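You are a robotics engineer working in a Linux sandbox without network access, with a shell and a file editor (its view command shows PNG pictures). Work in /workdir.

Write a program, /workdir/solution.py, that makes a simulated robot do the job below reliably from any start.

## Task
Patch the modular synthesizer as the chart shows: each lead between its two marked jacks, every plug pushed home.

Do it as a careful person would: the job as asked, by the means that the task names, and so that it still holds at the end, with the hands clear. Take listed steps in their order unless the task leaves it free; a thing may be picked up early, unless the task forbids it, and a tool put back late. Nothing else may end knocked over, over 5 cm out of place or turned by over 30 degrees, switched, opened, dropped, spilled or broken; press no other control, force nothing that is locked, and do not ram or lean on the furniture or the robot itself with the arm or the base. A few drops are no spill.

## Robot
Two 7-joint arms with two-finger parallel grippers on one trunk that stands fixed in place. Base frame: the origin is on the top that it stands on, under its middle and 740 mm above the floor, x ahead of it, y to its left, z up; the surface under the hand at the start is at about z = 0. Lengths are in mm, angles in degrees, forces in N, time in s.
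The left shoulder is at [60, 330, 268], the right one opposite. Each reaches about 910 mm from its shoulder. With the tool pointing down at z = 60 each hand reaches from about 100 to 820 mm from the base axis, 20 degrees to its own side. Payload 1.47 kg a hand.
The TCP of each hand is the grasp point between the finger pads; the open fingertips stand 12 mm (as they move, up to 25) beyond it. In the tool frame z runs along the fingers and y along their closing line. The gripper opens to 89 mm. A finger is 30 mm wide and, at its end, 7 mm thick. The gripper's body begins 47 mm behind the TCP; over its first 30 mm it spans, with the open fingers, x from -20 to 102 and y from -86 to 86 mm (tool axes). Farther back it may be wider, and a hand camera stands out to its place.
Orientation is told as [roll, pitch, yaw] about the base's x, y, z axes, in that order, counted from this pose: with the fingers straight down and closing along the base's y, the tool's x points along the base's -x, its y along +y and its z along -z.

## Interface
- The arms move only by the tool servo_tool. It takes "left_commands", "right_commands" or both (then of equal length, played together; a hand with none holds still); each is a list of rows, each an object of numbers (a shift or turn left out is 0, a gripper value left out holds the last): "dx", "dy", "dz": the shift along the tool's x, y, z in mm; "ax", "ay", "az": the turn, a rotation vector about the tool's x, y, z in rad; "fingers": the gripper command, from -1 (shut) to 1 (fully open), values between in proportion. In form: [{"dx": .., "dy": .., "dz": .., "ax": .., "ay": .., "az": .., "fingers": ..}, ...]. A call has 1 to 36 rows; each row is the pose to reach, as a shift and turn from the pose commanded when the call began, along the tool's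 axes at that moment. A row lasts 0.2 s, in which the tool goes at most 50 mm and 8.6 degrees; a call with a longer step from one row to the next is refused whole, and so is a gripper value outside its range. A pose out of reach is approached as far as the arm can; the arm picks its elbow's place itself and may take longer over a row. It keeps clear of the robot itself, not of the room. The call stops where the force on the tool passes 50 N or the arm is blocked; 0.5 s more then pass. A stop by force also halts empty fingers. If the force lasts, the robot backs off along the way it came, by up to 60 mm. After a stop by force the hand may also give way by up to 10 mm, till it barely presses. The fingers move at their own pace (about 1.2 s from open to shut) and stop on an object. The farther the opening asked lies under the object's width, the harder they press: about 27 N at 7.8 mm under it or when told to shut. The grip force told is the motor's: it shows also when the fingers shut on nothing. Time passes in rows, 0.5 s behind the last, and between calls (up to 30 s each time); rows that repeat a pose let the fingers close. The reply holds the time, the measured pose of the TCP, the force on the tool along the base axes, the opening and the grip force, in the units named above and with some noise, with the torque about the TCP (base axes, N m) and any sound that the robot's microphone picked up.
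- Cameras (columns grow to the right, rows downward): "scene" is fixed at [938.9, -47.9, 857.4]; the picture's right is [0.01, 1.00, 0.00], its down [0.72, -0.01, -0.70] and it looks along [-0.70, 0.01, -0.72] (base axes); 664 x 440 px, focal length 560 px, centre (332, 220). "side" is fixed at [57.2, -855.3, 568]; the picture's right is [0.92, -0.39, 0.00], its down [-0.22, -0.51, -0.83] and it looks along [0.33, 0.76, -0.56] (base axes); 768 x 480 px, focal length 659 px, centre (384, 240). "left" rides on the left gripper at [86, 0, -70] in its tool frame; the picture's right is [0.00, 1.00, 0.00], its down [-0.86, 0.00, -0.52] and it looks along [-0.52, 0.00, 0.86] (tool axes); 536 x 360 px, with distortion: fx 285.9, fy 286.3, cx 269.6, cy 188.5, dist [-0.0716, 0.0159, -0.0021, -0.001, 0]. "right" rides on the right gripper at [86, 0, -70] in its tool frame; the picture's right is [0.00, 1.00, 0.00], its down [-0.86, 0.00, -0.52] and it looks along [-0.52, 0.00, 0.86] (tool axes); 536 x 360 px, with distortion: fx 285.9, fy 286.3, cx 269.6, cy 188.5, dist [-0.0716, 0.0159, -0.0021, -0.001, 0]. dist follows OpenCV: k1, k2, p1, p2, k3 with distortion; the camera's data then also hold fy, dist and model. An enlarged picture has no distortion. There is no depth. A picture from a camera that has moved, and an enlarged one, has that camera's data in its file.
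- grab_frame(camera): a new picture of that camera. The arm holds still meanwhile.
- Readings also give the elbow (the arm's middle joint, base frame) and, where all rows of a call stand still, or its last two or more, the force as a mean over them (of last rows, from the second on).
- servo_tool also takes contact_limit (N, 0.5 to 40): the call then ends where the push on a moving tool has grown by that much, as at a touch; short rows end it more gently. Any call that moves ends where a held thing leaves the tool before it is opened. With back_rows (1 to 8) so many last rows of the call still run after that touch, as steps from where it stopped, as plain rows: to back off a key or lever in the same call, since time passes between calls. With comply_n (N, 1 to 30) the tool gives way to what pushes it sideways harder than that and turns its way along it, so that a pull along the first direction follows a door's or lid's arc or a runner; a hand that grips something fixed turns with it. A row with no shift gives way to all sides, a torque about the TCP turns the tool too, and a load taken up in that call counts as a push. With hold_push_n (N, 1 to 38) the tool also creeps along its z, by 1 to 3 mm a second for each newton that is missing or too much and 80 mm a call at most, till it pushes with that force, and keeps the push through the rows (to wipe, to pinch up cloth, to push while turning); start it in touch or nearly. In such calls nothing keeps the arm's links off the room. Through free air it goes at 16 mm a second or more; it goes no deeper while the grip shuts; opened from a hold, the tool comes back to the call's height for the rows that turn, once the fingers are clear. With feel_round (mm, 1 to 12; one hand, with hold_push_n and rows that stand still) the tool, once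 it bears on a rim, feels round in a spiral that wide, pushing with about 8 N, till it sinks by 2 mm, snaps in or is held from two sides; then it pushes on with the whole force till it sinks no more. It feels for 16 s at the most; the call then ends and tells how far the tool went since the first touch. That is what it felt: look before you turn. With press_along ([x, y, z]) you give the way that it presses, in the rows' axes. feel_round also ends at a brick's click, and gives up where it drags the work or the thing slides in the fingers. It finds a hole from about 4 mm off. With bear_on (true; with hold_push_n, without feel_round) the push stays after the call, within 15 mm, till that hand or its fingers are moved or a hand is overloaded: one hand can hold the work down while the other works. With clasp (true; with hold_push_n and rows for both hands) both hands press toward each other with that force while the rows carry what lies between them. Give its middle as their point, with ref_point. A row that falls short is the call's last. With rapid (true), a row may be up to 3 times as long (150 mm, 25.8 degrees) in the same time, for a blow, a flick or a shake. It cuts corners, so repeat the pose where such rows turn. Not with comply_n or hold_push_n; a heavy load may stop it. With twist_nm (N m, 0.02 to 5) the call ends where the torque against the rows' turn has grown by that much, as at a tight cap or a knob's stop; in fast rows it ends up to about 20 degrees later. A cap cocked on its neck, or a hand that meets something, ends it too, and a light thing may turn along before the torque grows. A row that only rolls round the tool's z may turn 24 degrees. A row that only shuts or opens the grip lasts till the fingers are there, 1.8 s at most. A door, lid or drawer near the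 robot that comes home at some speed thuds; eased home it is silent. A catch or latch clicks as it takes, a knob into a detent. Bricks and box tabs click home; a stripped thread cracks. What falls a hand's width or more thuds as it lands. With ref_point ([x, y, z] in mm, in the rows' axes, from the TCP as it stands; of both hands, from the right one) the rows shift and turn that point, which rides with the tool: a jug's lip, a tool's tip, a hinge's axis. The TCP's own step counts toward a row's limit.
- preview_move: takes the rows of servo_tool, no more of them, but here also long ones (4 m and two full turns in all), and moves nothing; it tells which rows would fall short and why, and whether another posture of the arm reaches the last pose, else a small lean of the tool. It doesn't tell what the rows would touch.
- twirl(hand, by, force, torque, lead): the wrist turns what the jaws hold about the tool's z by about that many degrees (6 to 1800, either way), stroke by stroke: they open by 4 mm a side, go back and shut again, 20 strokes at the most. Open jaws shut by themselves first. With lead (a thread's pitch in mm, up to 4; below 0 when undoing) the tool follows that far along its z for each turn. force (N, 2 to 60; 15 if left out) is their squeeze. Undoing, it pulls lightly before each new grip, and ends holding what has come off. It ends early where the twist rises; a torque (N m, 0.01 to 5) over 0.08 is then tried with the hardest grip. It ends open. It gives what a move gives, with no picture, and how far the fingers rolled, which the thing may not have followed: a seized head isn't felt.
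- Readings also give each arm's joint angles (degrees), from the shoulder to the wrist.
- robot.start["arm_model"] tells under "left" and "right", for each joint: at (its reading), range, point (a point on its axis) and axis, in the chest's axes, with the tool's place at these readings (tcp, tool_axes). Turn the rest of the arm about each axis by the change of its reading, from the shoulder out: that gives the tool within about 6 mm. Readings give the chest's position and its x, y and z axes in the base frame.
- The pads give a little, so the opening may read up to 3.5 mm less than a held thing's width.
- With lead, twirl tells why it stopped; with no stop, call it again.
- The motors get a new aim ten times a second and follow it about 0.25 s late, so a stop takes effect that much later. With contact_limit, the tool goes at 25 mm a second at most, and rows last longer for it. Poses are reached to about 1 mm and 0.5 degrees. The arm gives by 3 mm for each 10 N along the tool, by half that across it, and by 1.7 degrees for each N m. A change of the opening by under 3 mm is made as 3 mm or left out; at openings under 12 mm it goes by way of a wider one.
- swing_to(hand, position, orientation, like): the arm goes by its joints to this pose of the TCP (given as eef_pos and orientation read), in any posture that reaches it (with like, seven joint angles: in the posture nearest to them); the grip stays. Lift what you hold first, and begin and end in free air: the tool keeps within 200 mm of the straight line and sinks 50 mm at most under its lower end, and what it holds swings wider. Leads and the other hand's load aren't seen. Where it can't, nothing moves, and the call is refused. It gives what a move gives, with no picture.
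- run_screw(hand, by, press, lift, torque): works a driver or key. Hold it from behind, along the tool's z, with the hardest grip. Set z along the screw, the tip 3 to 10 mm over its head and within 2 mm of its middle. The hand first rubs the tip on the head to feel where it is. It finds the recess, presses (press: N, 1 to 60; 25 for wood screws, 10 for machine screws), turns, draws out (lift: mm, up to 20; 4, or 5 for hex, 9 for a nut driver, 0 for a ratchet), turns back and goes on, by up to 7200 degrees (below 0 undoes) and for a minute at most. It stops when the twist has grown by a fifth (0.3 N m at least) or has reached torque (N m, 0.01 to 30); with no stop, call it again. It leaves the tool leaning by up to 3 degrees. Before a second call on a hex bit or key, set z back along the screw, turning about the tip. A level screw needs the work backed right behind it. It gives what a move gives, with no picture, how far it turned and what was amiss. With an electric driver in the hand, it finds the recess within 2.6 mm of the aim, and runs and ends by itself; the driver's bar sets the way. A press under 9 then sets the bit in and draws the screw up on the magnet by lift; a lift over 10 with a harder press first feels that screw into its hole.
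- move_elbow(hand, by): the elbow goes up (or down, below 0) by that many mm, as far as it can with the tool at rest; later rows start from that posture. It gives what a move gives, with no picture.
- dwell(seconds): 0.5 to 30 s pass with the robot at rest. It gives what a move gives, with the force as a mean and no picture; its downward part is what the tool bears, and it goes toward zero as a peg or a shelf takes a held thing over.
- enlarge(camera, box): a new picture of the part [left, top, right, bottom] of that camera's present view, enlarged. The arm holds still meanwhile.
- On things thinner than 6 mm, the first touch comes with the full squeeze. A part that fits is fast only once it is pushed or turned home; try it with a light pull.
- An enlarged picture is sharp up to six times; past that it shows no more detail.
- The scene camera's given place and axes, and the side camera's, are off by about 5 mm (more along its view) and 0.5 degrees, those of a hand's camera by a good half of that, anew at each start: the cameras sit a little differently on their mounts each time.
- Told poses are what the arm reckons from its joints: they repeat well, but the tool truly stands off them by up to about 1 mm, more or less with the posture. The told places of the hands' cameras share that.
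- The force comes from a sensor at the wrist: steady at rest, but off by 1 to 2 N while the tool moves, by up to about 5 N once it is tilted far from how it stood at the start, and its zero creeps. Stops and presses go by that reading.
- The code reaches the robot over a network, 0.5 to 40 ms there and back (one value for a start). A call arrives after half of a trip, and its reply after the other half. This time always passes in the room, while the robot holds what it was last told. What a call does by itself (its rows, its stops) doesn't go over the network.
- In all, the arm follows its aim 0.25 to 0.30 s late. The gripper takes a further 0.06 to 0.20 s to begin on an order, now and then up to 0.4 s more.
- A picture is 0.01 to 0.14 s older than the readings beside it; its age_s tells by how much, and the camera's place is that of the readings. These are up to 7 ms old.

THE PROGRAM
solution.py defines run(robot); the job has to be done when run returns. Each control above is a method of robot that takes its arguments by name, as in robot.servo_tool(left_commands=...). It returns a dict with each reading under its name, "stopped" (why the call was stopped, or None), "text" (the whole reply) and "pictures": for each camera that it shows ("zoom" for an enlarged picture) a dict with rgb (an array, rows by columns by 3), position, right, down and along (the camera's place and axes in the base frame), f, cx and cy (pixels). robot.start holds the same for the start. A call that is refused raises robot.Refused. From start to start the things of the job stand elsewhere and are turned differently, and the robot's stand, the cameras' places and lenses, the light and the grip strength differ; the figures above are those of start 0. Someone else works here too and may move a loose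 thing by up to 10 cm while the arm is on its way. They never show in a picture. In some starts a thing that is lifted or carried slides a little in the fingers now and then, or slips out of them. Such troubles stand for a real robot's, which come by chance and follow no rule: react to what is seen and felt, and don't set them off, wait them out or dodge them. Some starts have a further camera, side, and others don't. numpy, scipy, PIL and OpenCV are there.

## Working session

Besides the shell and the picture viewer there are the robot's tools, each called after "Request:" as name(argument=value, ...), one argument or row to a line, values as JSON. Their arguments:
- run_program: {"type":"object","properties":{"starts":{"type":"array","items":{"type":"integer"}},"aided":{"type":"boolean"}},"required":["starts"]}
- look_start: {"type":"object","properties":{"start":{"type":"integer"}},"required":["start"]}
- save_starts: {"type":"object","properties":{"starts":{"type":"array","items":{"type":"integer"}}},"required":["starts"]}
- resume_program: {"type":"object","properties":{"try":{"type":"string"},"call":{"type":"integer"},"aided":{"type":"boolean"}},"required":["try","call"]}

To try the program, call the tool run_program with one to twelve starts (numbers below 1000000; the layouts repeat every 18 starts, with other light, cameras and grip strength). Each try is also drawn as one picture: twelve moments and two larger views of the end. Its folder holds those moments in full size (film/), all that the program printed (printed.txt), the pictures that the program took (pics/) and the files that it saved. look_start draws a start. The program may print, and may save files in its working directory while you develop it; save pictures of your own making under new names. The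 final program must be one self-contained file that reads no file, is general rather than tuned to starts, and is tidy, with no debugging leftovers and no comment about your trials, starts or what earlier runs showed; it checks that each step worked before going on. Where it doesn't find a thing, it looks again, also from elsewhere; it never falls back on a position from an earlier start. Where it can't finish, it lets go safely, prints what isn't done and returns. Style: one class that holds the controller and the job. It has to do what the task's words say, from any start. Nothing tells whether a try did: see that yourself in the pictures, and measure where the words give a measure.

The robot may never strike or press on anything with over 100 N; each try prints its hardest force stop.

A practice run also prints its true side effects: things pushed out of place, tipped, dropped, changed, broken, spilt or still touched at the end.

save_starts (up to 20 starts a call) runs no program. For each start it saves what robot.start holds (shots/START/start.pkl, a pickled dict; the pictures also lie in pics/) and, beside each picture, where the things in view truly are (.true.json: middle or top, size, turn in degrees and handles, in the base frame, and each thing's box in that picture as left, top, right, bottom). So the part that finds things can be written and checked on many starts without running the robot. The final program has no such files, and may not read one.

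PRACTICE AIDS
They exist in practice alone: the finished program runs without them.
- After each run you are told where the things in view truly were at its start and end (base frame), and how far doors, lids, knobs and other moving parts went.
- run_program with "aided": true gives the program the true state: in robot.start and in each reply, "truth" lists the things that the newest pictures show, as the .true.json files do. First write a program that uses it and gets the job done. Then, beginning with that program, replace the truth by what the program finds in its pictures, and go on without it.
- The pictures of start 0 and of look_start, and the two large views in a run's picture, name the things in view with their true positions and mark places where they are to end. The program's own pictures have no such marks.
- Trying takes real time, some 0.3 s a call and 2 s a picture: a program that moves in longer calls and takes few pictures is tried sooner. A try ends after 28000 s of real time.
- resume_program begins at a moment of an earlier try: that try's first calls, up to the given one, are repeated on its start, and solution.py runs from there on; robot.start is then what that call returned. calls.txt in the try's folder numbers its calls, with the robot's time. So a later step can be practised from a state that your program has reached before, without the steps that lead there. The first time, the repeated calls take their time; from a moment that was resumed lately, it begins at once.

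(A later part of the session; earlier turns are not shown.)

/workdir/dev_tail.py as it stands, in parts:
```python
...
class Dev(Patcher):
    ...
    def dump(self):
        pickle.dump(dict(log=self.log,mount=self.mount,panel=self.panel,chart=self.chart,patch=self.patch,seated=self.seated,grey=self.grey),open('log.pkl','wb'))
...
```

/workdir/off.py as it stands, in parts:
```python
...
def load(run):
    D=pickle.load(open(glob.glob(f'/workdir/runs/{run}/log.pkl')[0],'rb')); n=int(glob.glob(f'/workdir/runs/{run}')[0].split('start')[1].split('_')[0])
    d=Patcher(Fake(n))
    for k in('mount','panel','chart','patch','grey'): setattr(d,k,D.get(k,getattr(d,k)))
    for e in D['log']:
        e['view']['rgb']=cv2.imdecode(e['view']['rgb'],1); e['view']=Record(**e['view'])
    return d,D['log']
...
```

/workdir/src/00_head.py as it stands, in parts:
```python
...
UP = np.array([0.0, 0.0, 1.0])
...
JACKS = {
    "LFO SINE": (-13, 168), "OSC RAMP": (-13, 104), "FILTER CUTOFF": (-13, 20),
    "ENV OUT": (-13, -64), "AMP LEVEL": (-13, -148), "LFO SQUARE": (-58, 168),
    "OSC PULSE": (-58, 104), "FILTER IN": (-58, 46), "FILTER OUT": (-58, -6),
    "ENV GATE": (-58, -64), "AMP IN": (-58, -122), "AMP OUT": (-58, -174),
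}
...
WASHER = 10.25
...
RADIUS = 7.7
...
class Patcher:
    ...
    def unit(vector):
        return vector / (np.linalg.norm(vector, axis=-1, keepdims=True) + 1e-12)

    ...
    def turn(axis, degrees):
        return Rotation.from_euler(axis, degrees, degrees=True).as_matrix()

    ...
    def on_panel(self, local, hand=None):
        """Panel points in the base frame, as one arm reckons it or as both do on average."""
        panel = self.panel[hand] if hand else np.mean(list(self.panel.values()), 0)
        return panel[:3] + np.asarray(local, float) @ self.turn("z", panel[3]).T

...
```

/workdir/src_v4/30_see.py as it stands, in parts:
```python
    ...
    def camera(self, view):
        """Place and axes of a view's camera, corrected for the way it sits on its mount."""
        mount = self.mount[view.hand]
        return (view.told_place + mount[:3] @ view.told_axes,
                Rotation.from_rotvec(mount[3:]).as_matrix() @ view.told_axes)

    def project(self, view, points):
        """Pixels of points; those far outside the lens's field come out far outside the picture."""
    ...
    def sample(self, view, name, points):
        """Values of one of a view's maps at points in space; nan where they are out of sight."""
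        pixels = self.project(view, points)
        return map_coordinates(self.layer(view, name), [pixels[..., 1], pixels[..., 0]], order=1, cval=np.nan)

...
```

```bash
cd /workdir; cat src/60_act.py; cat dev_tail.py exp.py b.sh
```

```text
    # ---------------------------------------------------------------- taking and plugging

    def blind(self, grasp):
        """A cord is taken where it was mapped, and a plug that stands in a jack where that jack is."""
        return grasp.held.behind > 0 or self.standing(grasp.plug) in self.proud

    def approach(self, hand, grasp):
        """Hover over a plug and look at it closely, planning anew if it lies otherwise.  Gives the grasp or None."""
        for _ in range(3):
            plug = grasp.plug
            if not self.travel(hand, grasp.joints, grasp.pose, plug):
                break
            if self.blind(grasp):
                return grasp
            seen = self.inspect(hand, plug, 8)
            if not seen:
                break
            agrees = np.linalg.norm(seen.tip - plug.tip) < 7 and self.angle(seen.axis, plug.axis) < 7
            plug.tip, plug.axis, plug.score = seen.tip, seen.axis, 1.0
            if agrees:
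                return grasp
            grasp = self.plan(hand)
            if grasp is None:
                return None
        self.tried.append((grasp.plug.tip, grasp.pose[0]))
        return None

    def lower(self, hand, grasp):
        """Lower the fingers round a plug, by sight where they are wide enough to see between.  True if they got there."""
        plug, blind, narrow = grasp.plug, self.blind(grasp), grasp.opening < OPENING
        for height, step in ((20, 5), (0, 3), (0, 2)):
            tip = plug.tip - 2.5 * narrow * grasp.side
            place, axes = grasp.goal if blind else self.tool_pose(grasp.held, tip, plug.axis, grasp.side)
            if np.linalg.norm(place - self.pose(hand)[0]) < 1.5:
                break
            if not self.follow(hand, [(place + height * grasp.side, axes)], limit=4, step=step):
                if np.linalg.norm(place - self.pose(hand)[0]) > (6 if blind or narrow else 4.5):
                    return False
                self.shift(hand, 0.5 * grasp.side)
                break
            plug = plug if blind or narrow else self.inspect(hand, plug, 4)
            if plug is None:
                return False
        return True

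    def take(self, hand, grasp):
        """Take hold of a plug or its cord.  True if the fingers are shut on it."""
        self.tried.append((grasp.plug.tip, grasp.pose[0]))
        self.grip(hand, grasp.opening)
        if self.lower(hand, grasp):
            self.grip(hand, 0)
            self.held[hand] = grasp.held
            if self.holding(hand) and self.width(hand) < (9.5 if grasp.held.behind > 0 else 2 * RADIUS + 2.5):
                self.loose = [other for other in self.loose if other is not grasp.plug]
                self.cords[grasp.plug.colour] = np.zeros((0, 3))
                return True
            self.grip(hand, grasp.opening)
        self.shift(hand, 60 * grasp.side, limit=8)
        self.release(hand)
        return False

    def holding(self, hand):
        """Whether the opening shows that the plug or cord is still between the fingers."""
        return (1 if self.held[hand].behind else 2 * RADIUS - 2.5) < self.width(hand) < OPENING - 3

    def release(self, hand):
        self.grip(hand, OPENING)
        self.held[hand] = None

    def let_go(self, hand):
        """Lower what the hand holds until it touches, open the fingers and draw back."""
        if 1 < self.width(hand) < OPENING - 3:
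            self.shift(hand, -min(self.pose(hand)[0][2], 150) * UP, limit=4, step=3)
            self.shift(hand, UP)
        self.release(hand)
        self.shift(hand, 60 * UP, limit=8)

    def measure(self, hand):
        """See how the plug sits in the fingers.  False if they have lost it."""
        held, (place, axes) = self.held[hand], self.pose(hand)
        guess = Record(colour=held.colour, tip=place + axes @ held.tip, axis=axes @ held.axis)
        if self.holding(hand) and not held.behind:
            if seen := self.inspect(hand, guess, 3) or self.inspect(hand, guess, 12):
                held.tip, held.axis = (seen.tip - place) @ axes, seen.axis @ axes
        return self.holding(hand)

    def carry(self, hand, find_ways):
        """Carry the held plug by the best of the ways found for it, anew if it shifts.  Gives that way or None."""
        held, failed = self.held[hand], []
        for _ in range(4):
            tip, axis, start = held.tip, held.axis, self.joints(hand)
            ranked = [way for _, way in self.rank(hand, start, held, find_ways())
                      if all(np.abs(way.joints - joints).max() > 0.3 for joints in failed)]
            for way in itertools.islice(self.feasible(hand, ranked), 3):
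                arrived = self.travel(hand, way.joints, way.pose)
                failed += [] if arrived else [way.joints]
                if arrived or np.abs(self.joints(hand) - start).max() > 0.02:
                    break
            else:
                return None
            if not self.measure(hand):
                return None
            if arrived and np.linalg.norm(held.tip - tip) < 5 and self.angle(held.axis, axis) < 4:
                return way
        return None

    def lay_down(self, hand):
        """Put the held plug down beside the case, or else as far toward there as it comes."""
        held = self.held[hand]
        self.relaid.append(held.colour)
        if self.holding(hand) and not self.carry(hand, lambda: self.layings(hand, held)) and self.holding(hand):
            place = self.pose(hand)[0]
            self.shift(hand, np.clip(190 - place[2], 0, 100) * UP, limit=4)
            way = (self.on_panel([-30, SIDE[hand] * 330, 0]) - place) * [1, 1, 0]
            self.shift(hand, way * min(1, 200 / np.linalg.norm(way)), limit=4)
        self.let_go(hand)

    def depth(self, hand, jack):
        """How deep the held plug's tip stands under the mouth of a jack."""
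        place, axes = self.pose(hand)
        return self.mouth(jack, hand)[2] - (place + axes @ self.held[hand].tip)[2]

    def enter(self, hand, jack, way):
        """Skim to the jack and find its hole with the plug's tip.  True if the tip is well inside."""
        mouth, side = self.mouth(jack, hand), way.side
        self.entered[jack].append(way)
        path = [self.tool_pose(self.held[hand], mouth + spot + SKIM * UP, -UP, side) for spot in way.path]
        if way.path.any() and not (self.follow(hand, path, limit=6) and self.measure(hand)):
            return False
        for out, over in ((0, 0), (2, 0), (-2, 0), (0, 2), (0, -2), (3, 2), (-3, -2), (3, -2), (-3, 2)):
            spot = mouth + out * side + over * np.cross(UP, side) + SKIM * UP
            if not self.follow(hand, [self.tool_pose(self.held[hand], spot, -UP, side)], limit=6):
                return False
            self.shift(hand, -(SKIM + 9) * UP, limit=5, step=1.2)
            if self.depth(hand, jack) > 4.5:
                return True
            self.shift(hand, 8 * UP)
            if not self.measure(hand):
                return False
        return False

    def slide(self, hand, jack, zero, goal, force):
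        """Slide the plug in its jack toward a depth, in steps that give way sideways, up to a snap or a force.

        True if it is blocked: past the jack's spring the load has grown again, though it is not home.
        """
        self.snapped, least, way = False, np.inf, np.sign(goal - self.depth(hand, jack))
        for _ in range(24):
            load, depth = self.force(hand) - zero, self.depth(hand, jack)
            least = min(least, load[2]) if depth > SPRING + 1.5 else least
            blocked = not self.snapped and depth > SPRING + 4.5 and load[2] > max(least + 5, 24)
            if blocked or self.snapped or way * load[2] > force or way * (goal - depth) < 0 or not self.holding(hand):
                break
            step = np.clip((force + 4 - way * load[2]) / 6, 1, 3.5)
            if not self.shift(hand, 0.12 * load * [1, 1, 0] - way * step * UP, step=4) and self.state["stopped"]:
                break
        return blocked

    def bottom(self, hand, zero):
        """Push a plug that is all but home until it bears on the end of its jack."""
        for _ in range(7):
            load = self.force(hand) - zero
            if load[2] > 25:
                break
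            self.shift(hand, 0.12 * load * [1, 1, 0] - 1.5 * UP, step=4)

    def relax(self, hand, zero):
        """Give way until the tool bears no load."""
        self.shift(hand, 0.3 * (self.force(hand) - zero))

    def regrip(self, hand, jack, zero):
        """Take a new grip higher up on the barrel, down which the fingers have slid."""
        self.relax(hand, zero)
        self.grip(hand, 2 * RADIUS + 5)
        self.shift(hand, max(self.depth(hand, jack) - SPRING, 0) * UP, limit=8)
        self.grip(hand, 0)

    def press(self, hand, jack, zero, latched=False):
        """Push the plug home, with new grips if the fingers slide.  True if it snaps in or is latched already."""
        for _ in range(0 if latched else GRIPS):
            blocked = self.slide(hand, jack, zero, COLLAR + 3, 32)
            latched = self.snapped
            if latched:
                break
            self.regrip(hand, jack, zero)
            if blocked:
                break
        if latched:
            self.bottom(hand, zero)
            self.relax(hand, zero)
        return latched

    def withdraw(self, hand, jack, zero):
        """Pull the plug out of its jack and lift it high, so that cords slip off.  False if it stays or is lost."""
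        if self.depth(hand, jack) > 0:
            self.slide(hand, jack, zero, 0, 40)
            self.relax(hand, zero)
        if self.holding(hand):
            self.shift(hand, 130 * UP, limit=6)
        if self.depth(hand, jack) > -2:
            self.grip(hand, OPENING)
        return self.measure(hand)

    def leave(self, hand, jack, side):
        """Let go of a plug that has snapped in, draw back and look at it.  True unless it stands proud."""
        held = self.held[hand]
        self.release(hand)
        self.cords[held.colour] = self.arch(self.mouth(jack) + 30 * UP, held.anchor)
        self.seated[jack], rise = held.colour, np.nan
        for count, way in enumerate((25 * side + 22 * UP, 45 * side + 20 * UP, 10 * side + 20 * UP)):
            if not self.shift(hand, way, limit=5):
                self.shift(hand, -0.2 * way, limit=5)
            if count and not (rise := np.fmin(rise, self.rise(hand, jack))) >= PROUD:
                return True
        self.reopen(jack, rise)
        return False

    def insert(self, hand, jack):
        """Put the held plug into a jack, by other ways while a cord gets under it.  Gives the way or None."""
        held = self.held[hand]
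        for _ in range(ATTEMPTS):
            way = self.carry(hand, lambda: self.insertions(hand, held, jack, self.obstacles(hand)))
            if not way:
                break
            zero = self.force(hand)
            if self.enter(hand, jack, way) and self.press(hand, jack, zero):
                return way
            if not self.withdraw(hand, jack, zero):
                break
        return None

    def handle(self, hand, grasp):
        """Take a plug and put it into its jack, or lay it where that can be done.  True if that worked."""
        standing, zero = self.standing(grasp.plug), self.force(hand)
        taken = self.take(hand, grasp)
        latched = self.proud.pop(standing, np.inf) < 2
        if not taken:
            return False
        if not standing:
            self.shift(hand, 60 * UP, limit=10)
        elif self.press(hand, standing, zero, latched):
            return self.leave(hand, standing, self.unit(grasp.side * [1, 1, 0]))
        holding = self.withdraw(hand, standing, zero) if standing else self.measure(hand)
        if way := holding and grasp.jack and self.insert(hand, grasp.jack):
            return self.leave(hand, grasp.jack, way.side)
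        self.lay_down(hand)
        return grasp.jack is None

    def work(self, hand, stations):
        """Let one hand plug in what it can."""
        failures = 0
        for _ in range(16):
            grasp = failures < 4 and self.missing() and self.survey(hand, stations) and self.plan(hand)
            if not grasp:
                break
            grasp = self.approach(hand, grasp)
            failures = 0 if grasp and self.handle(hand, grasp) else failures + 1

    def missing(self):
        return [jack for colour in self.patch for jack in self.open_jacks(colour)]

    def patch_all(self):
        """Let the hands take turns until all plugs are seen to be home.  One works while the other waits."""
        ready = set()
        for hand in HANDS:
            self.grip(hand, OPENING)
        self.park("left")
        for extra in range(ROUNDS):
            for hand in HANDS[::-1]:
                if hand not in ready:
                    ready |= {hand} if self.calibrate(hand) else set()
                    self.park(hand)
            hands = [hand for hand in HANDS if hand in ready]
            for hand in hands:
                self.work(hand, TABLE_STATIONS + OTHER_STATIONS[extra % 2::2] * (extra > 0))
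                self.park(hand)
            stops = self.stops
            for hand in hands:
                self.check(hand)
                self.park(hand)
            if self.patch and not self.missing() and self.stops == stops:
                return

    def job(self):
        """Do the job; whatever happens, end with empty hands and tell what is not done."""
        try:
            self.patch_all()
        except self.robot.Refused as refusal:
            print("Stopped by a refused call:", refusal)
            for hand in HANDS:
                if self.held[hand]:
                    self.let_go(hand)
                self.park(hand)
        if not self.patch:
            print("Not done: the synthesizer or its chart was not found.")
        elif self.missing():
            print("Not done: no plug is home in", ", ".join(self.missing()))


import pickle, time, copy
np.set_printoptions(precision=1, suppress=True, linewidth=250)
def I(v): return '('+' '.join('%.0f'%x for x in np.ravel(v))+')'
def AZ(v): return np.degrees(np.arctan2(v[1],v[0]))%360
def P(p): return None if p is None else '%s%s az%.0f el%.0f s%.2f'%(p.colour[0],I(p.tip),AZ(p.axis),np.degrees(np.arcsin(p.axis[2])),getattr(p,'score',0))
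class Dev(Patcher):
    def __init__(self, robot):
        self.n=0; self.nos=0; self.out=open('trace.txt','w'); self.verbose=None; self.events=[]; self.taking=False
        super().__init__(robot); self.log=[]; self.t0=time.time(); self.tag='cal'; self.last=None; self.arg=None
    def say(self,*a): print('[c%d %.0fs p%d]'%(self.n,self.state['t'],len(self.log)),*a,flush=True,file=self.out)
    def note(self,*a): self.say('!!',*a); self.events.append(' '.join(map(str,a))+'@%d'%self.n)
    def call(self, control, **a):
        self.n+=1
        try: r=super().call(control, **a)
        except self.robot.Refused as e:
            self.say('  REFUSED',control,str(e)[:200]); raise
        if r.get('stopped'):
            h=a.get('hand') or ('left' if 'left_commands' in a else 'right')
            if 'as much as was asked' in r['stopped']: self.say('  touch',sys._getframe(2).f_code.co_name,sys._getframe(3).f_code.co_name,I(self.pose(h)[0]),I(self.force(h)))
            else: self.note('STOP',control,r['stopped'][:120])
        known=('t:','left','right','chest','head','stop')
        extra=[l for l in r['text'].split('\n') if l and not l.startswith(known) and control not in('grab_frame','enlarge','preview_move')]
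        if extra:
            if self.verbose is not None: self.verbose.append(str(extra))
            else: self.say('  text',extra)
        return r
    def look(self, hand, points=None):
        v=super().look(hand, points)
        d=dict(vars(v)); d['maps']={}; d['rgb']=cv2.imencode('.png',v.rgb)[1]
        self.log.append(dict(view=d,tag=self.tag,t=self.state['t'],pose=self.pose(hand),truth=self.state.get('truth'),held=copy.deepcopy(self.held[hand]),seated=dict(self.seated),n=self.n,arg=copy.deepcopy(self.arg),joints={h:self.joints(h) for h in HANDS}))
        return v
    def snap(self):
        cam='side' if 'side' in self.robot.start['pictures'] else 'scene'
        self.call('grab_frame',camera=cam)
    def calibrate(self,h):
        r=super().calibrate(h); self.say('cal',h,r,self.mount[h]*[1,1,1,57,57,57],self.panel.get(h),self.chart)
        if not r: self.note('calibration failed',h)
        return r
    def survey(self,hand,st):
        self.tag='survey'; r=super().survey(hand,st); self.say('SURVEY',hand,'; '.join(P(p) for p in self.loose)); self.dump(); return r
    def plan(self,hand):
        self.nos=0; t=time.time(); g=super().plan(hand)
        self.say('PLAN',g and '%s -> %s slant %d behind %d side %s J%s cost %.1f'%(P(g.plug),g.jack,g.slant,g.held.behind,g.side,I(np.degrees(g.joints)),g.cost),'nos',self.nos,'%.0fs'%(time.time()-t)); return g
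    def approach(self,hand,g):
        r=super().approach(hand,g)
        if not r: self.note('approach failed',P(g.plug))
        return r
    def inspect(self,hand,plug,*a):
        self.tag='inspect'; self.arg=(plug,a); r=super().inspect(hand,plug,*a); self.tag='zoom'; self.last=r
        if self.held[hand] is None or r is None: self.say(' inspect',P(r))
        return r
    def measure(self,hand):
        r=super().measure(hand); h=self.held[hand]; self.say(' measure',r,h.tip,'slant %.1f'%np.degrees(np.arctan2(h.axis[0],h.axis[2])),'s%.2f'%(self.last.score if self.last else 0),'w',self.width(hand),'F',I(self.force(hand)))
        if not r: self.note('lost w%.0f'%self.width(hand))
        elif not self.last and not h.behind: self.note('unseen')
        return r
    def take(self,hand,g):
        self.w=None; self.taking=True; r=super().take(hand,g); self.taking=False
        if not r: self.note('take failed',P(g.plug),'beh',g.held.behind,'w',self.w)
        return r
    def carry(self,hand,f):
        r=super().carry(hand,f); self.say('CARRY',r and '%.0f'%AZ(getattr(r,'side',UP)),I(np.degrees(self.joints(hand))),'snag %.0f'%self.snag(hand,self.joints(hand)[None],self.held[hand])[0]); self.snap()
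        if not r: self.note('carry failed')
        return r
    def lay_down(self,hand):
        self.note('lay',self.held[hand].colour,self.held[hand].behind); super().lay_down(hand); self.snap()
    def enter(self,hand,jack,way):
        self.arg=jack
        n=self.n; r=super().enter(hand,jack,way); k=(self.n-n+2-2*way.path.any())//4; self.say('ENTER',jack,r,'tries',k,'side %.0f'%AZ(way.side),I(way.path[:,:2]),'cost %.1f'%way.cost)
        if not r: self.note('enter failed',jack)
        elif k>1: self.events.append('e%d'%k)
        return r
    def bottom(self,hand,zero):
        self.verbose=[]; self.depth(hand,self.jack); f=self.shift
        def sh(*a,**k): r=f(*a,**k); self.depth(hand,self.jack); return r
        self.shift=sh; super().bottom(hand,zero); del self.shift; v,self.verbose=self.verbose,None; self.say('BOTTOM',*v)
    def press(self,hand,jack,*a):
        self.jack=jack; return super().press(hand,jack,*a)
    def grip(self,hand,w):
        if self.taking and w and self.held[hand]: self.w=self.width(hand); self.tag='takefail'; self.look(hand); self.taking=False
        super().grip(hand,w)

    def depth(self,hand,jack):
        r=super().depth(hand,jack)
        if self.verbose is not None: self.verbose.append('%.1f/%.0f'%(r,self.force(hand)[2]))
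        return r
    def slide(self,hand,jack,zero,goal,force):
        self.verbose=[]; r=super().slide(hand,jack,zero,goal,force); v,self.verbose=self.verbose,None; self.say('SLIDE',goal,'blocked' if r else '','snap' if self.snapped else '',*v[1:])
        if goal>COLLAR and not self.snapped: self.note('blocked' if r else 'slip',jack,force)
        return r
    def wriggle(self,hand):
        self.note('wriggle'); self.snap(); super().wriggle(hand)
    def possible(self,hand,pose):
        r=super().possible(hand,pose); self.nos+=not r; return r
    def rise(self,hand,jack):
        r=super().rise(hand,jack); self.rises.append('%s %.1f'%(jack,r)); return r
    def leave(self,hand,jack,*a):
        self.rises=[]; self.tag='seat'; self.arg=jack; r=super().leave(hand,jack,*a); self.say('SEAT',r,self.rises); self.snap()
        if not r: self.note('seat failed',self.rises)
        return r
    def check(self,hand):
        self.rises=[]; self.tag='check'; n=set(self.seated); super().check(hand); self.say('CHECK',hand,list(dict.fromkeys(self.rises)))
        if n-set(self.seated): self.note('unseated',n-set(self.seated))
    def travel(self,hand,goal,pose,*a,**k):
        n=self.n; r=super().travel(hand,goal,pose,*a,**k)
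        if not r: self.say('  travel failed' if self.n>n else '  no route',I(pose[0]),I(np.degrees(goal)),'at',I(self.pose(hand)[0]),I(np.degrees(self.joints(hand))))
        return r
    def dump(self):
        pickle.dump(dict(log=self.log,mount=self.mount,panel=self.panel,chart=self.chart,patch=self.patch,seated=self.seated,grey=self.grey),open('log.pkl','wb'))
import sys
def run(robot):
    d=Dev(robot)
    try: d.job()
    finally: d.dump(); print(len(d.seated),'; '.join(d.events))
cd /workdir; cat src/[0-8]*.py dev_tail.py exp.py > solution.py; python -c "import runpy;print(runpy.run_path('solution.py')['run'])"
```

```bash
cd /workdir; cat q1.py; ls runs | tail -15; grep -n "CHECK\|unseated\|SEAT\|take failed" runs/027_start142/trace.txt | head -50; python q1.py 3 027_start142:120,124,127,129; ls v | head
```

```text
from off import *
ims=[]
for a in sys.argv[2:]:
    run,i=a.split(':'); d,L=load(run)
    for k in i.split(','):
        e=L[int(k)]; im=e['view'].rgb.copy(); cv2.putText(im,f'{run}:{k} {e["tag"]}',(5,20),0,0.6,(255,255,255),2); ims.append(im)
mont(ims,int(sys.argv[1]),w=536,h=358)
023_start9
025_start135
026_start135
027_start126
027_start129
027_start131
027_start132
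027_start133
027_start134
027_start137
027_start138
027_start140
027_start141
027_start142
027_start143
14:[c91 118s p24] SEAT True ['OSC RAMP nan']
26:[c151 203s p36] SEAT True ['FILTER IN 0.1']
38:[c211 280s p48] SEAT True ['LFO SINE 0.3']
52:[c284 379s p61] SEAT True ['FILTER CUTOFF 0.1']
66:[c360 475s p79] SEAT True ['AMP LEVEL 0.1']
87:[c473 642s p97] SEAT True ['ENV OUT -0.1']
99:[c541 732s p108] SEAT True ['AMP IN -0.1']
111:[c607 827s p120] SEAT True ['FILTER OUT -0.1']
112:[c639 874s p130] CHECK left ['OSC RAMP nan', 'FILTER IN nan', 'LFO SINE nan', 'FILTER CUTOFF 0.7', 'OSC RAMP 28.9', 'FILTER IN 0.7', 'LFO SINE -0.5']
113:[c639 874s p130] !! unseated {'OSC RAMP'}
114:[c660 912s p136] CHECK right ['AMP LEVEL -0.1', 'ENV OUT -0.1', 'AMP IN -0.3', 'FILTER OUT nan', 'FILTER OUT -0.5']
117:[c701 972s p146] !! take failed r(338 215 52) az180 el-90 s1.00 beh 0 w 4.3
122:[c767 1065s p170] CHECK left ['FILTER IN nan', 'LFO SINE 0.9', 'FILTER CUTOFF nan', 'FILTER IN 0.5', 'FILTER CUTOFF 0.3']
123:[c789 1104s p176] CHECK right ['AMP LEVEL -0.1', 'ENV OUT -0.1', 'AMP IN -0.3', 'FILTER OUT nan', 'FILTER OUT -0.5']
128:[c858 1204s p202] CHECK left ['FILTER IN nan', 'LFO SINE nan', 'FILTER CUTOFF nan', 'FILTER IN 0.7', 'LFO SINE -0.7', 'FILTER CUTOFF 0.3']
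129:[c880 1243s p208] CHECK right ['AMP LEVEL 0.1', 'ENV OUT -0.1', 'AMP IN -0.1', 'FILTER OUT nan', 'FILTER OUT -0.3']
134:[c944 1338s p230] CHECK left ['FILTER IN nan', 'LFO SINE 0.7', 'FILTER CUTOFF 0.7', 'FILTER IN 0.7']
135:[c962 1366s p236] CHECK right ['AMP LEVEL -0.1', 'ENV OUT -0.1', 'AMP IN -0.1', 'FILTER OUT nan', 'FILTER OUT -0.5']
140:[c1031 1466s p260] CHECK left ['FILTER IN nan', 'LFO SINE nan', 'FILTER CUTOFF 0.7', 'FILTER IN 0.5', 'LFO SINE -0.7']
141:[c1053 1506s p266] CHECK right ['AMP LEVEL 0.1', 'ENV OUT 0.1', 'AMP IN -0.3', 'FILTER OUT nan', 'FILTER OUT -0.3']
146:[c1117 1600s p288] CHECK left ['FILTER IN nan', 'LFO SINE 0.9', 'FILTER CUTOFF 0.7', 'FILTER IN 0.5']
147:[c1132 1624s p294] CHECK right ['AMP LEVEL 0.1', 'ENV OUT -0.1', 'AMP IN -0.3', 'FILTER OUT nan', 'FILTER OUT -0.3']
152:[c1204 1725s p320] CHECK left ['FILTER IN nan', 'LFO SINE nan', 'FILTER CUTOFF nan', 'FILTER IN 0.7', 'LFO SINE -0.7', 'FILTER CUTOFF 0.5']
153:[c1226 1764s p326] CHECK right ['AMP LEVEL 0.1', 'ENV OUT -0.1', 'AMP IN -0.3', 'FILTER OUT nan', 'FILTER OUT -0.5']
158:[c1298 1865s p352] CHECK left ['FILTER IN nan', 'LFO SINE nan', 'FILTER CUTOFF nan', 'FILTER IN 0.5', 'LFO SINE -0.5', 'FILTER CUTOFF 0.3']
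159:[c1320 1905s p358] CHECK right ['AMP LEVEL -0.1', 'ENV OUT -0.1', 'AMP IN -0.1', 'FILTER OUT nan', 'FILTER OUT -0.3']
a.png
b.png
cv.pkl
left0.png
left1.png
o1.txt
o2.txt
scene0.png
scene1.png
scene2.png
```

View /workdir/v/a.png

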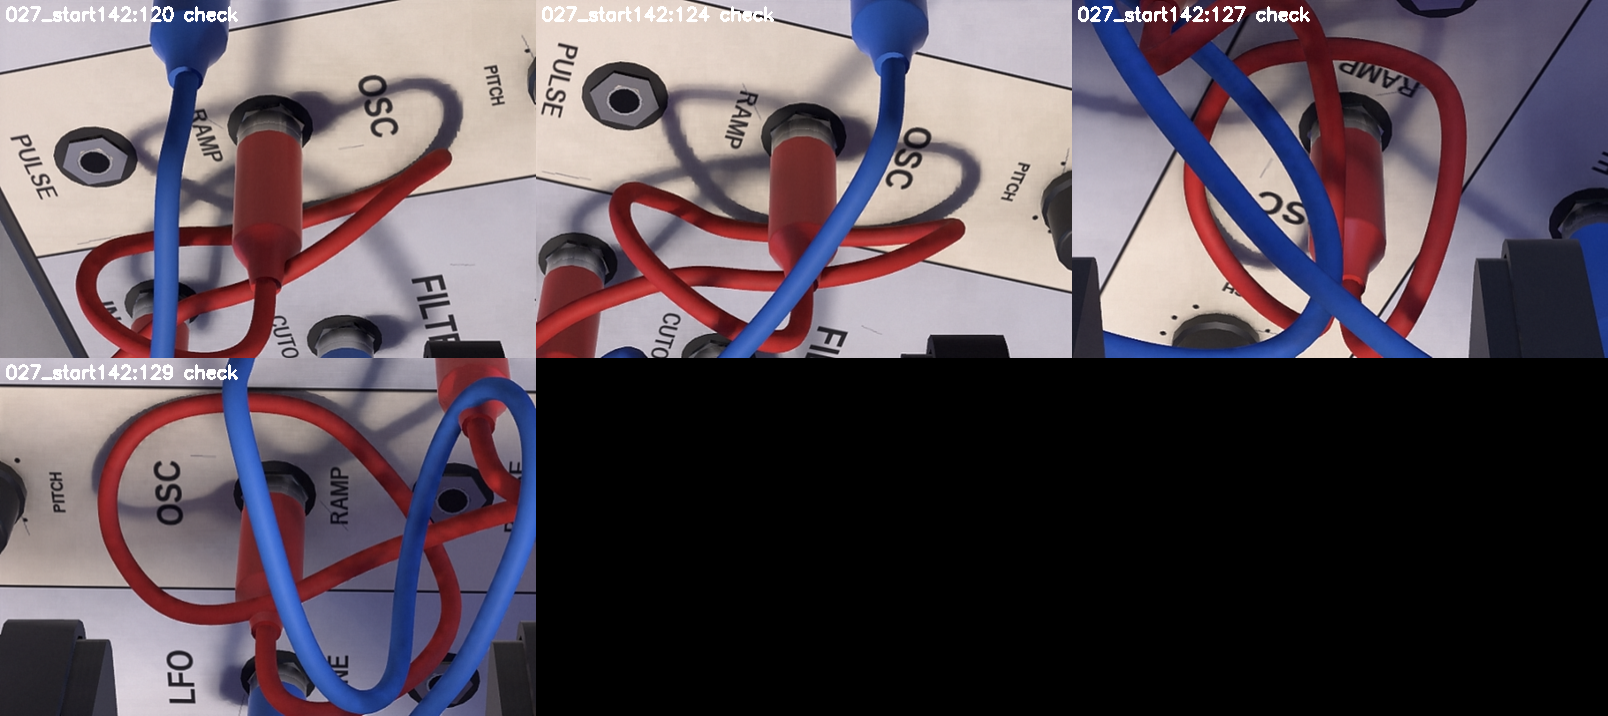

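```bash
cd /workdir; cat off.py; cat > r1.py <<'E'
from off import *
d,L=load('027_start142')
def prof(k,jack,colour,hand='left'):
    view=L[k]['view']
    centre, heights = d.on_panel([*JACKS[jack], 0], hand), np.arange(-4, 42, 0.2)
    front = d.unit((d.camera(view)[0] - centre) * [1, 1, 0])
    spokes = np.array([front @ d.turn("z", angle) for angle in np.linspace(-30, 30, 7)])
    lifted = centre + heights[:, None, None] * UP
    tint = d.sample(view, colour, lifted + RADIUS * spokes)
    light = d.sample(view, "light", lifted[heights < 4] + WASHER * spokes)
    barrel, washer = heights[[np.cumsum(0.5 * tint.max() - tint, 0).argmax(0), np.diff(light, axis=0).argmin(0)]]
    print(k,'barrel',barrel,'washer',washer)
    np.set_printoptions(precision=2,linewidth=200)
    print(tint[::10,3])
    print(view.rgb[100,400], d.grey[hand].ravel())
for k in (22,23,120,124,127,129): print(L[k]['tag']); prof(k,'OSC RAMP','red')
E
python r1.py
```

```text
import glob,pickle,sys
exec(''.join(open(f).read() for f in sorted(glob.glob('/workdir/src/[0-8]*.py'))))
np.set_printoptions(precision=1, suppress=True, linewidth=200)
class Fake:
    class Refused(Exception): pass
    def __init__(s,n): s.start=pickle.load(open(f'/workdir/shots/{n%18}/start.pkl','rb'))
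def load(run):
    D=pickle.load(open(glob.glob(f'/workdir/runs/{run}/log.pkl')[0],'rb')); n=int(glob.glob(f'/workdir/runs/{run}')[0].split('start')[1].split('_')[0])
    d=Patcher(Fake(n))
    for k in('mount','panel','chart','patch','grey'): setattr(d,k,D.get(k,getattr(d,k)))
    for e in D['log']:
        e['view']['rgb']=cv2.imdecode(e['view']['rgb'],1); e['view']=Record(**e['view'])
    return d,D['log']
def mont(ims,cols,f='/workdir/v/a.png',w=None,h=None):
    w=w or ims[0].shape[1]; h=h or ims[0].shape[0]
    ims=[cv2.resize(i,(w,h),interpolation=cv2.INTER_AREA) for i in ims]
    while len(ims)%cols: ims.append(0*ims[0])
    cv2.imwrite(f,np.vstack([np.hstack(ims[i:i+cols]) for i in range(0,len(ims),cols)])[...,::-1])
RGB=dict(zip(COLOURS,([255,0,0],[60,120,255],[255,255,0],[0,255,0])))
def top(d,side=True):
    im=np.zeros((560,700,3),np.uint8)
    f=lambda p:np.stack([350-p[...,1]/2,330-p[...,0]/2],-1).astype(int)
    g=lambda p:np.stack([350-p[...,1]/2,540-p[...,2]/2],-1).astype(int)
    cv2.rectangle(im,tuple(f(d.on_panel([92,214,0])).tolist()),tuple(f(d.on_panel([-92,-214,0])).tolist()),(90,90,90))
    for c,P in d.cords.items():
        for q in (f(P),g(P)): im[q[:,1].clip(0,559),q[:,0].clip(0,699)]=RGB[c]
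    for p in d.loose:
        for h in(f,g): cv2.line(im,tuple(h(p.tip).tolist()),tuple(h(p.tip-53*p.axis).tolist()),(255,255,255))
    return im
def cmp(p,truth):
    T=[t for t in truth if t['name']==p.colour+' patch plug']; c=p.tip-36*p.axis
    if not T: return 'no truth'
    t=min(T,key=lambda t:np.linalg.norm(c-t['centre']))
    az=np.degrees(np.arctan2(p.axis[1],p.axis[0]))
    return '%s %.2f d%s az%.0f dyaw%.0f el%.0f(%s)'%(p.colour,p.score,c-t['centre'],az,(az+90-t['yaw']+90)%180-90,np.degrees(np.arcsin(p.axis[2])),t.get('tilt'))
inspect
22 barrel [-4. -4. -4. -4. -4. -4. -4.] washer [-4. -4. -4. -4. -4. -4. -4.]
[nan nan nan nan nan nan nan nan nan nan nan nan nan nan nan nan nan nan nan nan nan nan nan]
[118 113 129] [0.08 0.34]
seat
23 barrel [1.4 2.  2.6 3.4 3.8 4.4 4.8] washer [-0.4 -0.4 -0.4 -0.4 -0.4 -0.4 -0.4]
[0.   0.   0.   0.   1.   1.   1.   1.   1.   1.   1.   1.   0.87 0.84 0.87 0.78 0.8  0.84 0.88 0.88 0.84 0.85 1.  ]
[227 211 204] [0.08 0.34]
check
120 barrel [38.8 38.  32.4 25.2 10.2  9.6  9.6] washer [ 0.2  0.2 -0.2 -0.4 -0.6 -0.4 -0.6]
[0.   0.   0.   0.   0.   0.   0.   0.41 0.52 0.46 0.45 0.48 0.52 0.5  0.45 0.59 0.56 0.58 0.59 0.6  0.59 0.67 1.  ]
[206 189 177] [0.08 0.34]
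check
124 barrel [38.2 38.6 38.  38.  35.4 35.4 37. ] washer [-0.4 -0.2 -0.4 -0.6 -0.4 -0.6 -0.8]
[0.   0.   0.   0.   0.   0.   0.   0.4  0.41 0.39 0.43 0.39 0.37 0.38 0.34 0.33 0.34 0.4  0.43 0.48 0.45 0.48 1.  ]
[224 208 196] [0.08 0.34]
check
127 barrel [-4.  -4.  -4.   7.8  9.8  9.6  9.6] washer [-1.6 -1.4 -4.   0.2  0.   0.2  0. ]
[0.   0.   0.01 0.02 0.03 0.04 0.54 0.99 1.   1.   1.   1.   1.   1.   1.   1.   1.   1.   1.   1.   1.   1.   1.  ]
[122 114 127] [0.08 0.34]
check
129 barrel [27.2 32.6 38.4 41.8 41.8  9.4  9.4] washer [ 3.6 -0.2 -0.2 -0.2 -0.2 -0.2 -0.2]
[0.   0.   0.   0.   0.   0.   0.   0.91 1.   0.99 0.   0.   0.   0.   0.   0.   0.   0.   0.   0.   0.   0.   0.  ]
[107 101 111] [0.08 0.34]
```

```bash
cd /workdir; cat > r2.py <<'E'
from off import *
import os
out=[]
for run in sorted(glob.glob('runs/02[0-7]_*')):
    if not os.path.exists(run+'/log.pkl'): continue
    try: d,L=load(os.path.basename(run))
    except Exception as e: print(run,e); continue
    for k,e in enumerate(L):
        if e['tag'] not in('seat','check'): continue
        view=e['view']; hand=view.hand
        if view.dist is not None or hand not in d.panel: continue
        c=np.array([d.project(view,d.on_panel([*JACKS[j],20],hand)) for j in JACKS])
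        dist=np.linalg.norm(c-np.array(view.rgb.shape[1::-1])/2,axis=1)
        jack=e['arg'] if e['tag']=='seat' else list(JACKS)[dist.argmin()]
        if jack not in e['seated']: continue
        colour=e['seated'][jack]
        centre, heights = d.on_panel([*JACKS[jack], 0], hand), np.arange(-4, 42, 0.2)
        front = d.unit((d.camera(view)[0] - centre) * [1, 1, 0])
        spokes = np.array([front @ d.turn("z", angle) for angle in np.linspace(-30, 30, 7)])
        lifted = centre + heights[:, None, None] * UP
        tint = d.sample(view, colour, lifted + RADIUS * spokes)
        anyt = d.sample(view, 'any', lifted + RADIUS * spokes)
        light = d.sample(view, "light", lifted[heights < 4] + WASHER * spokes)
        out.append(dict(run=os.path.basename(run),k=k,tag=e['tag'],jack=jack,colour=colour,tint=tint,light=light,anyt=anyt))
        view.maps={}
pickle.dump(out,open('v/rises.pkl','wb')); print(len(out))
E
time python r2.py
```

```text
620
real	0m20.908s
user	0m20.010s
sys	0m0.976s
```

```bash
cd /workdir; cat > r3.py <<'E'
import pickle,numpy as np
R=pickle.load(open('v/rises.pkl','rb')); heights=np.arange(-4,42,0.2)
def f(r,cap):
    tint,light=r['tint'],r['light']
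    if np.isnan(tint).any() or np.isnan(light).any(): return np.nan
    if tint.mean()<0.05: return np.inf
    tint=np.minimum(tint,cap)
    barrel, washer = heights[[np.cumsum(0.5 * tint.max() - tint, 0).argmax(0), np.diff(light, axis=0).argmin(0)]]
    rises=barrel-washer-9.5; rise=np.median(rises)
    return rise if np.sum(np.abs(rises - rise) < 0.7) >= 5 and rise > -2 else np.nan
for cap in (1,0.7,0.5,0.4,0.3):
    v=np.array([f(r,cap) for r in R]); ok=np.abs(v)<1
    print(cap,'nan',np.isnan(v).sum(),'inf',np.isinf(v).sum(),'home',(v<1).sum(),'mean %.2f sd %.2f'%(v[ok].mean(),v[ok].std()),'proud',[(r['run'][1:3]+'_'+r['run'][9:],r['k'],r['tag'][0],round(x,1)) for r,x in zip(R,v) if x>=1])
    
E
python r3.py | sed 's/np.float64//g'
```

```text
1 nan 129 inf 0 home 478 mean 0.07 sd 0.27 proud [('23_0', 153, 'c', (16.9)), ('23_0', 205, 'c', (16.9)), ('23_2', 139, 'c', (5.5)), ('23_6', 159, 'c', (1.3)), ('23_6', 229, 'c', (1.3)), ('23_7', 130, 's', (1.3)), ('23_7', 149, 'c', (12.5)), ('23_7', 153, 'c', (1.5)), ('23_7', 155, 'c', (1.3)), ('23_8', 124, 'c', (11.9)), ('23_8', 206, 'c', (12.3)), ('27_129', 125, 'c', (10.3)), ('27_142', 124, 'c', (28.9))]
0.7 nan 115 inf 0 home 493 mean 0.01 sd 0.28 proud [('23_0', 153, 'c', (16.9)), ('23_0', 205, 'c', (16.7)), ('23_2', 139, 'c', (5.5)), ('23_6', 159, 'c', (1.3)), ('23_6', 229, 'c', (1.1)), ('23_7', 130, 's', (1.3)), ('23_7', 149, 'c', (12.5)), ('23_7', 153, 'c', (1.3)), ('23_7', 155, 'c', (1.3)), ('23_8', 124, 'c', (11.9)), ('23_8', 206, 'c', (12.3)), ('27_129', 125, 'c', (10.3))]
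0.5 nan 115 inf 0 home 494 mean -0.04 sd 0.28 proud [('23_0', 153, 'c', (16.7)), ('23_2', 139, 'c', (5.3)), ('23_6', 159, 'c', (1.1)), ('23_6', 229, 'c', (1.1)), ('23_7', 130, 's', (1.3)), ('23_7', 149, 'c', (12.3)), ('23_7', 153, 'c', (1.3)), ('23_7', 155, 'c', (1.1)), ('23_8', 124, 'c', (11.7)), ('23_8', 206, 'c', (12.3)), ('27_129', 125, 'c', (10.1))]
0.4 nan 115 inf 0 home 494 mean -0.07 sd 0.27 proud [('23_0', 153, 'c', (16.7)), ('23_2', 139, 'c', (5.3)), ('23_6', 159, 'c', (1.1)), ('23_6', 229, 'c', (1.1)), ('23_7', 130, 's', (1.1)), ('23_7', 149, 'c', (12.3)), ('23_7', 153, 'c', (1.3)), ('23_7', 155, 'c', (1.1)), ('23_8', 124, 'c', (11.7)), ('23_8', 206, 'c', (12.3)), ('27_129', 125, 'c', (10.1))]
0.3 nan 116 inf 0 home 494 mean -0.11 sd 0.27 proud [('23_2', 139, 'c', (5.3)), ('23_6', 159, 'c', (1.1)), ('23_6', 229, 'c', (1.1)), ('23_7', 130, 's', (1.1)), ('23_7', 149, 'c', (12.3)), ('23_7', 153, 'c', (1.3)), ('23_7', 155, 'c', (1.1)), ('23_8', 124, 'c', (11.7)), ('23_8', 206, 'c', (12.3)), ('27_129', 125, 'c', (10.1))]
```

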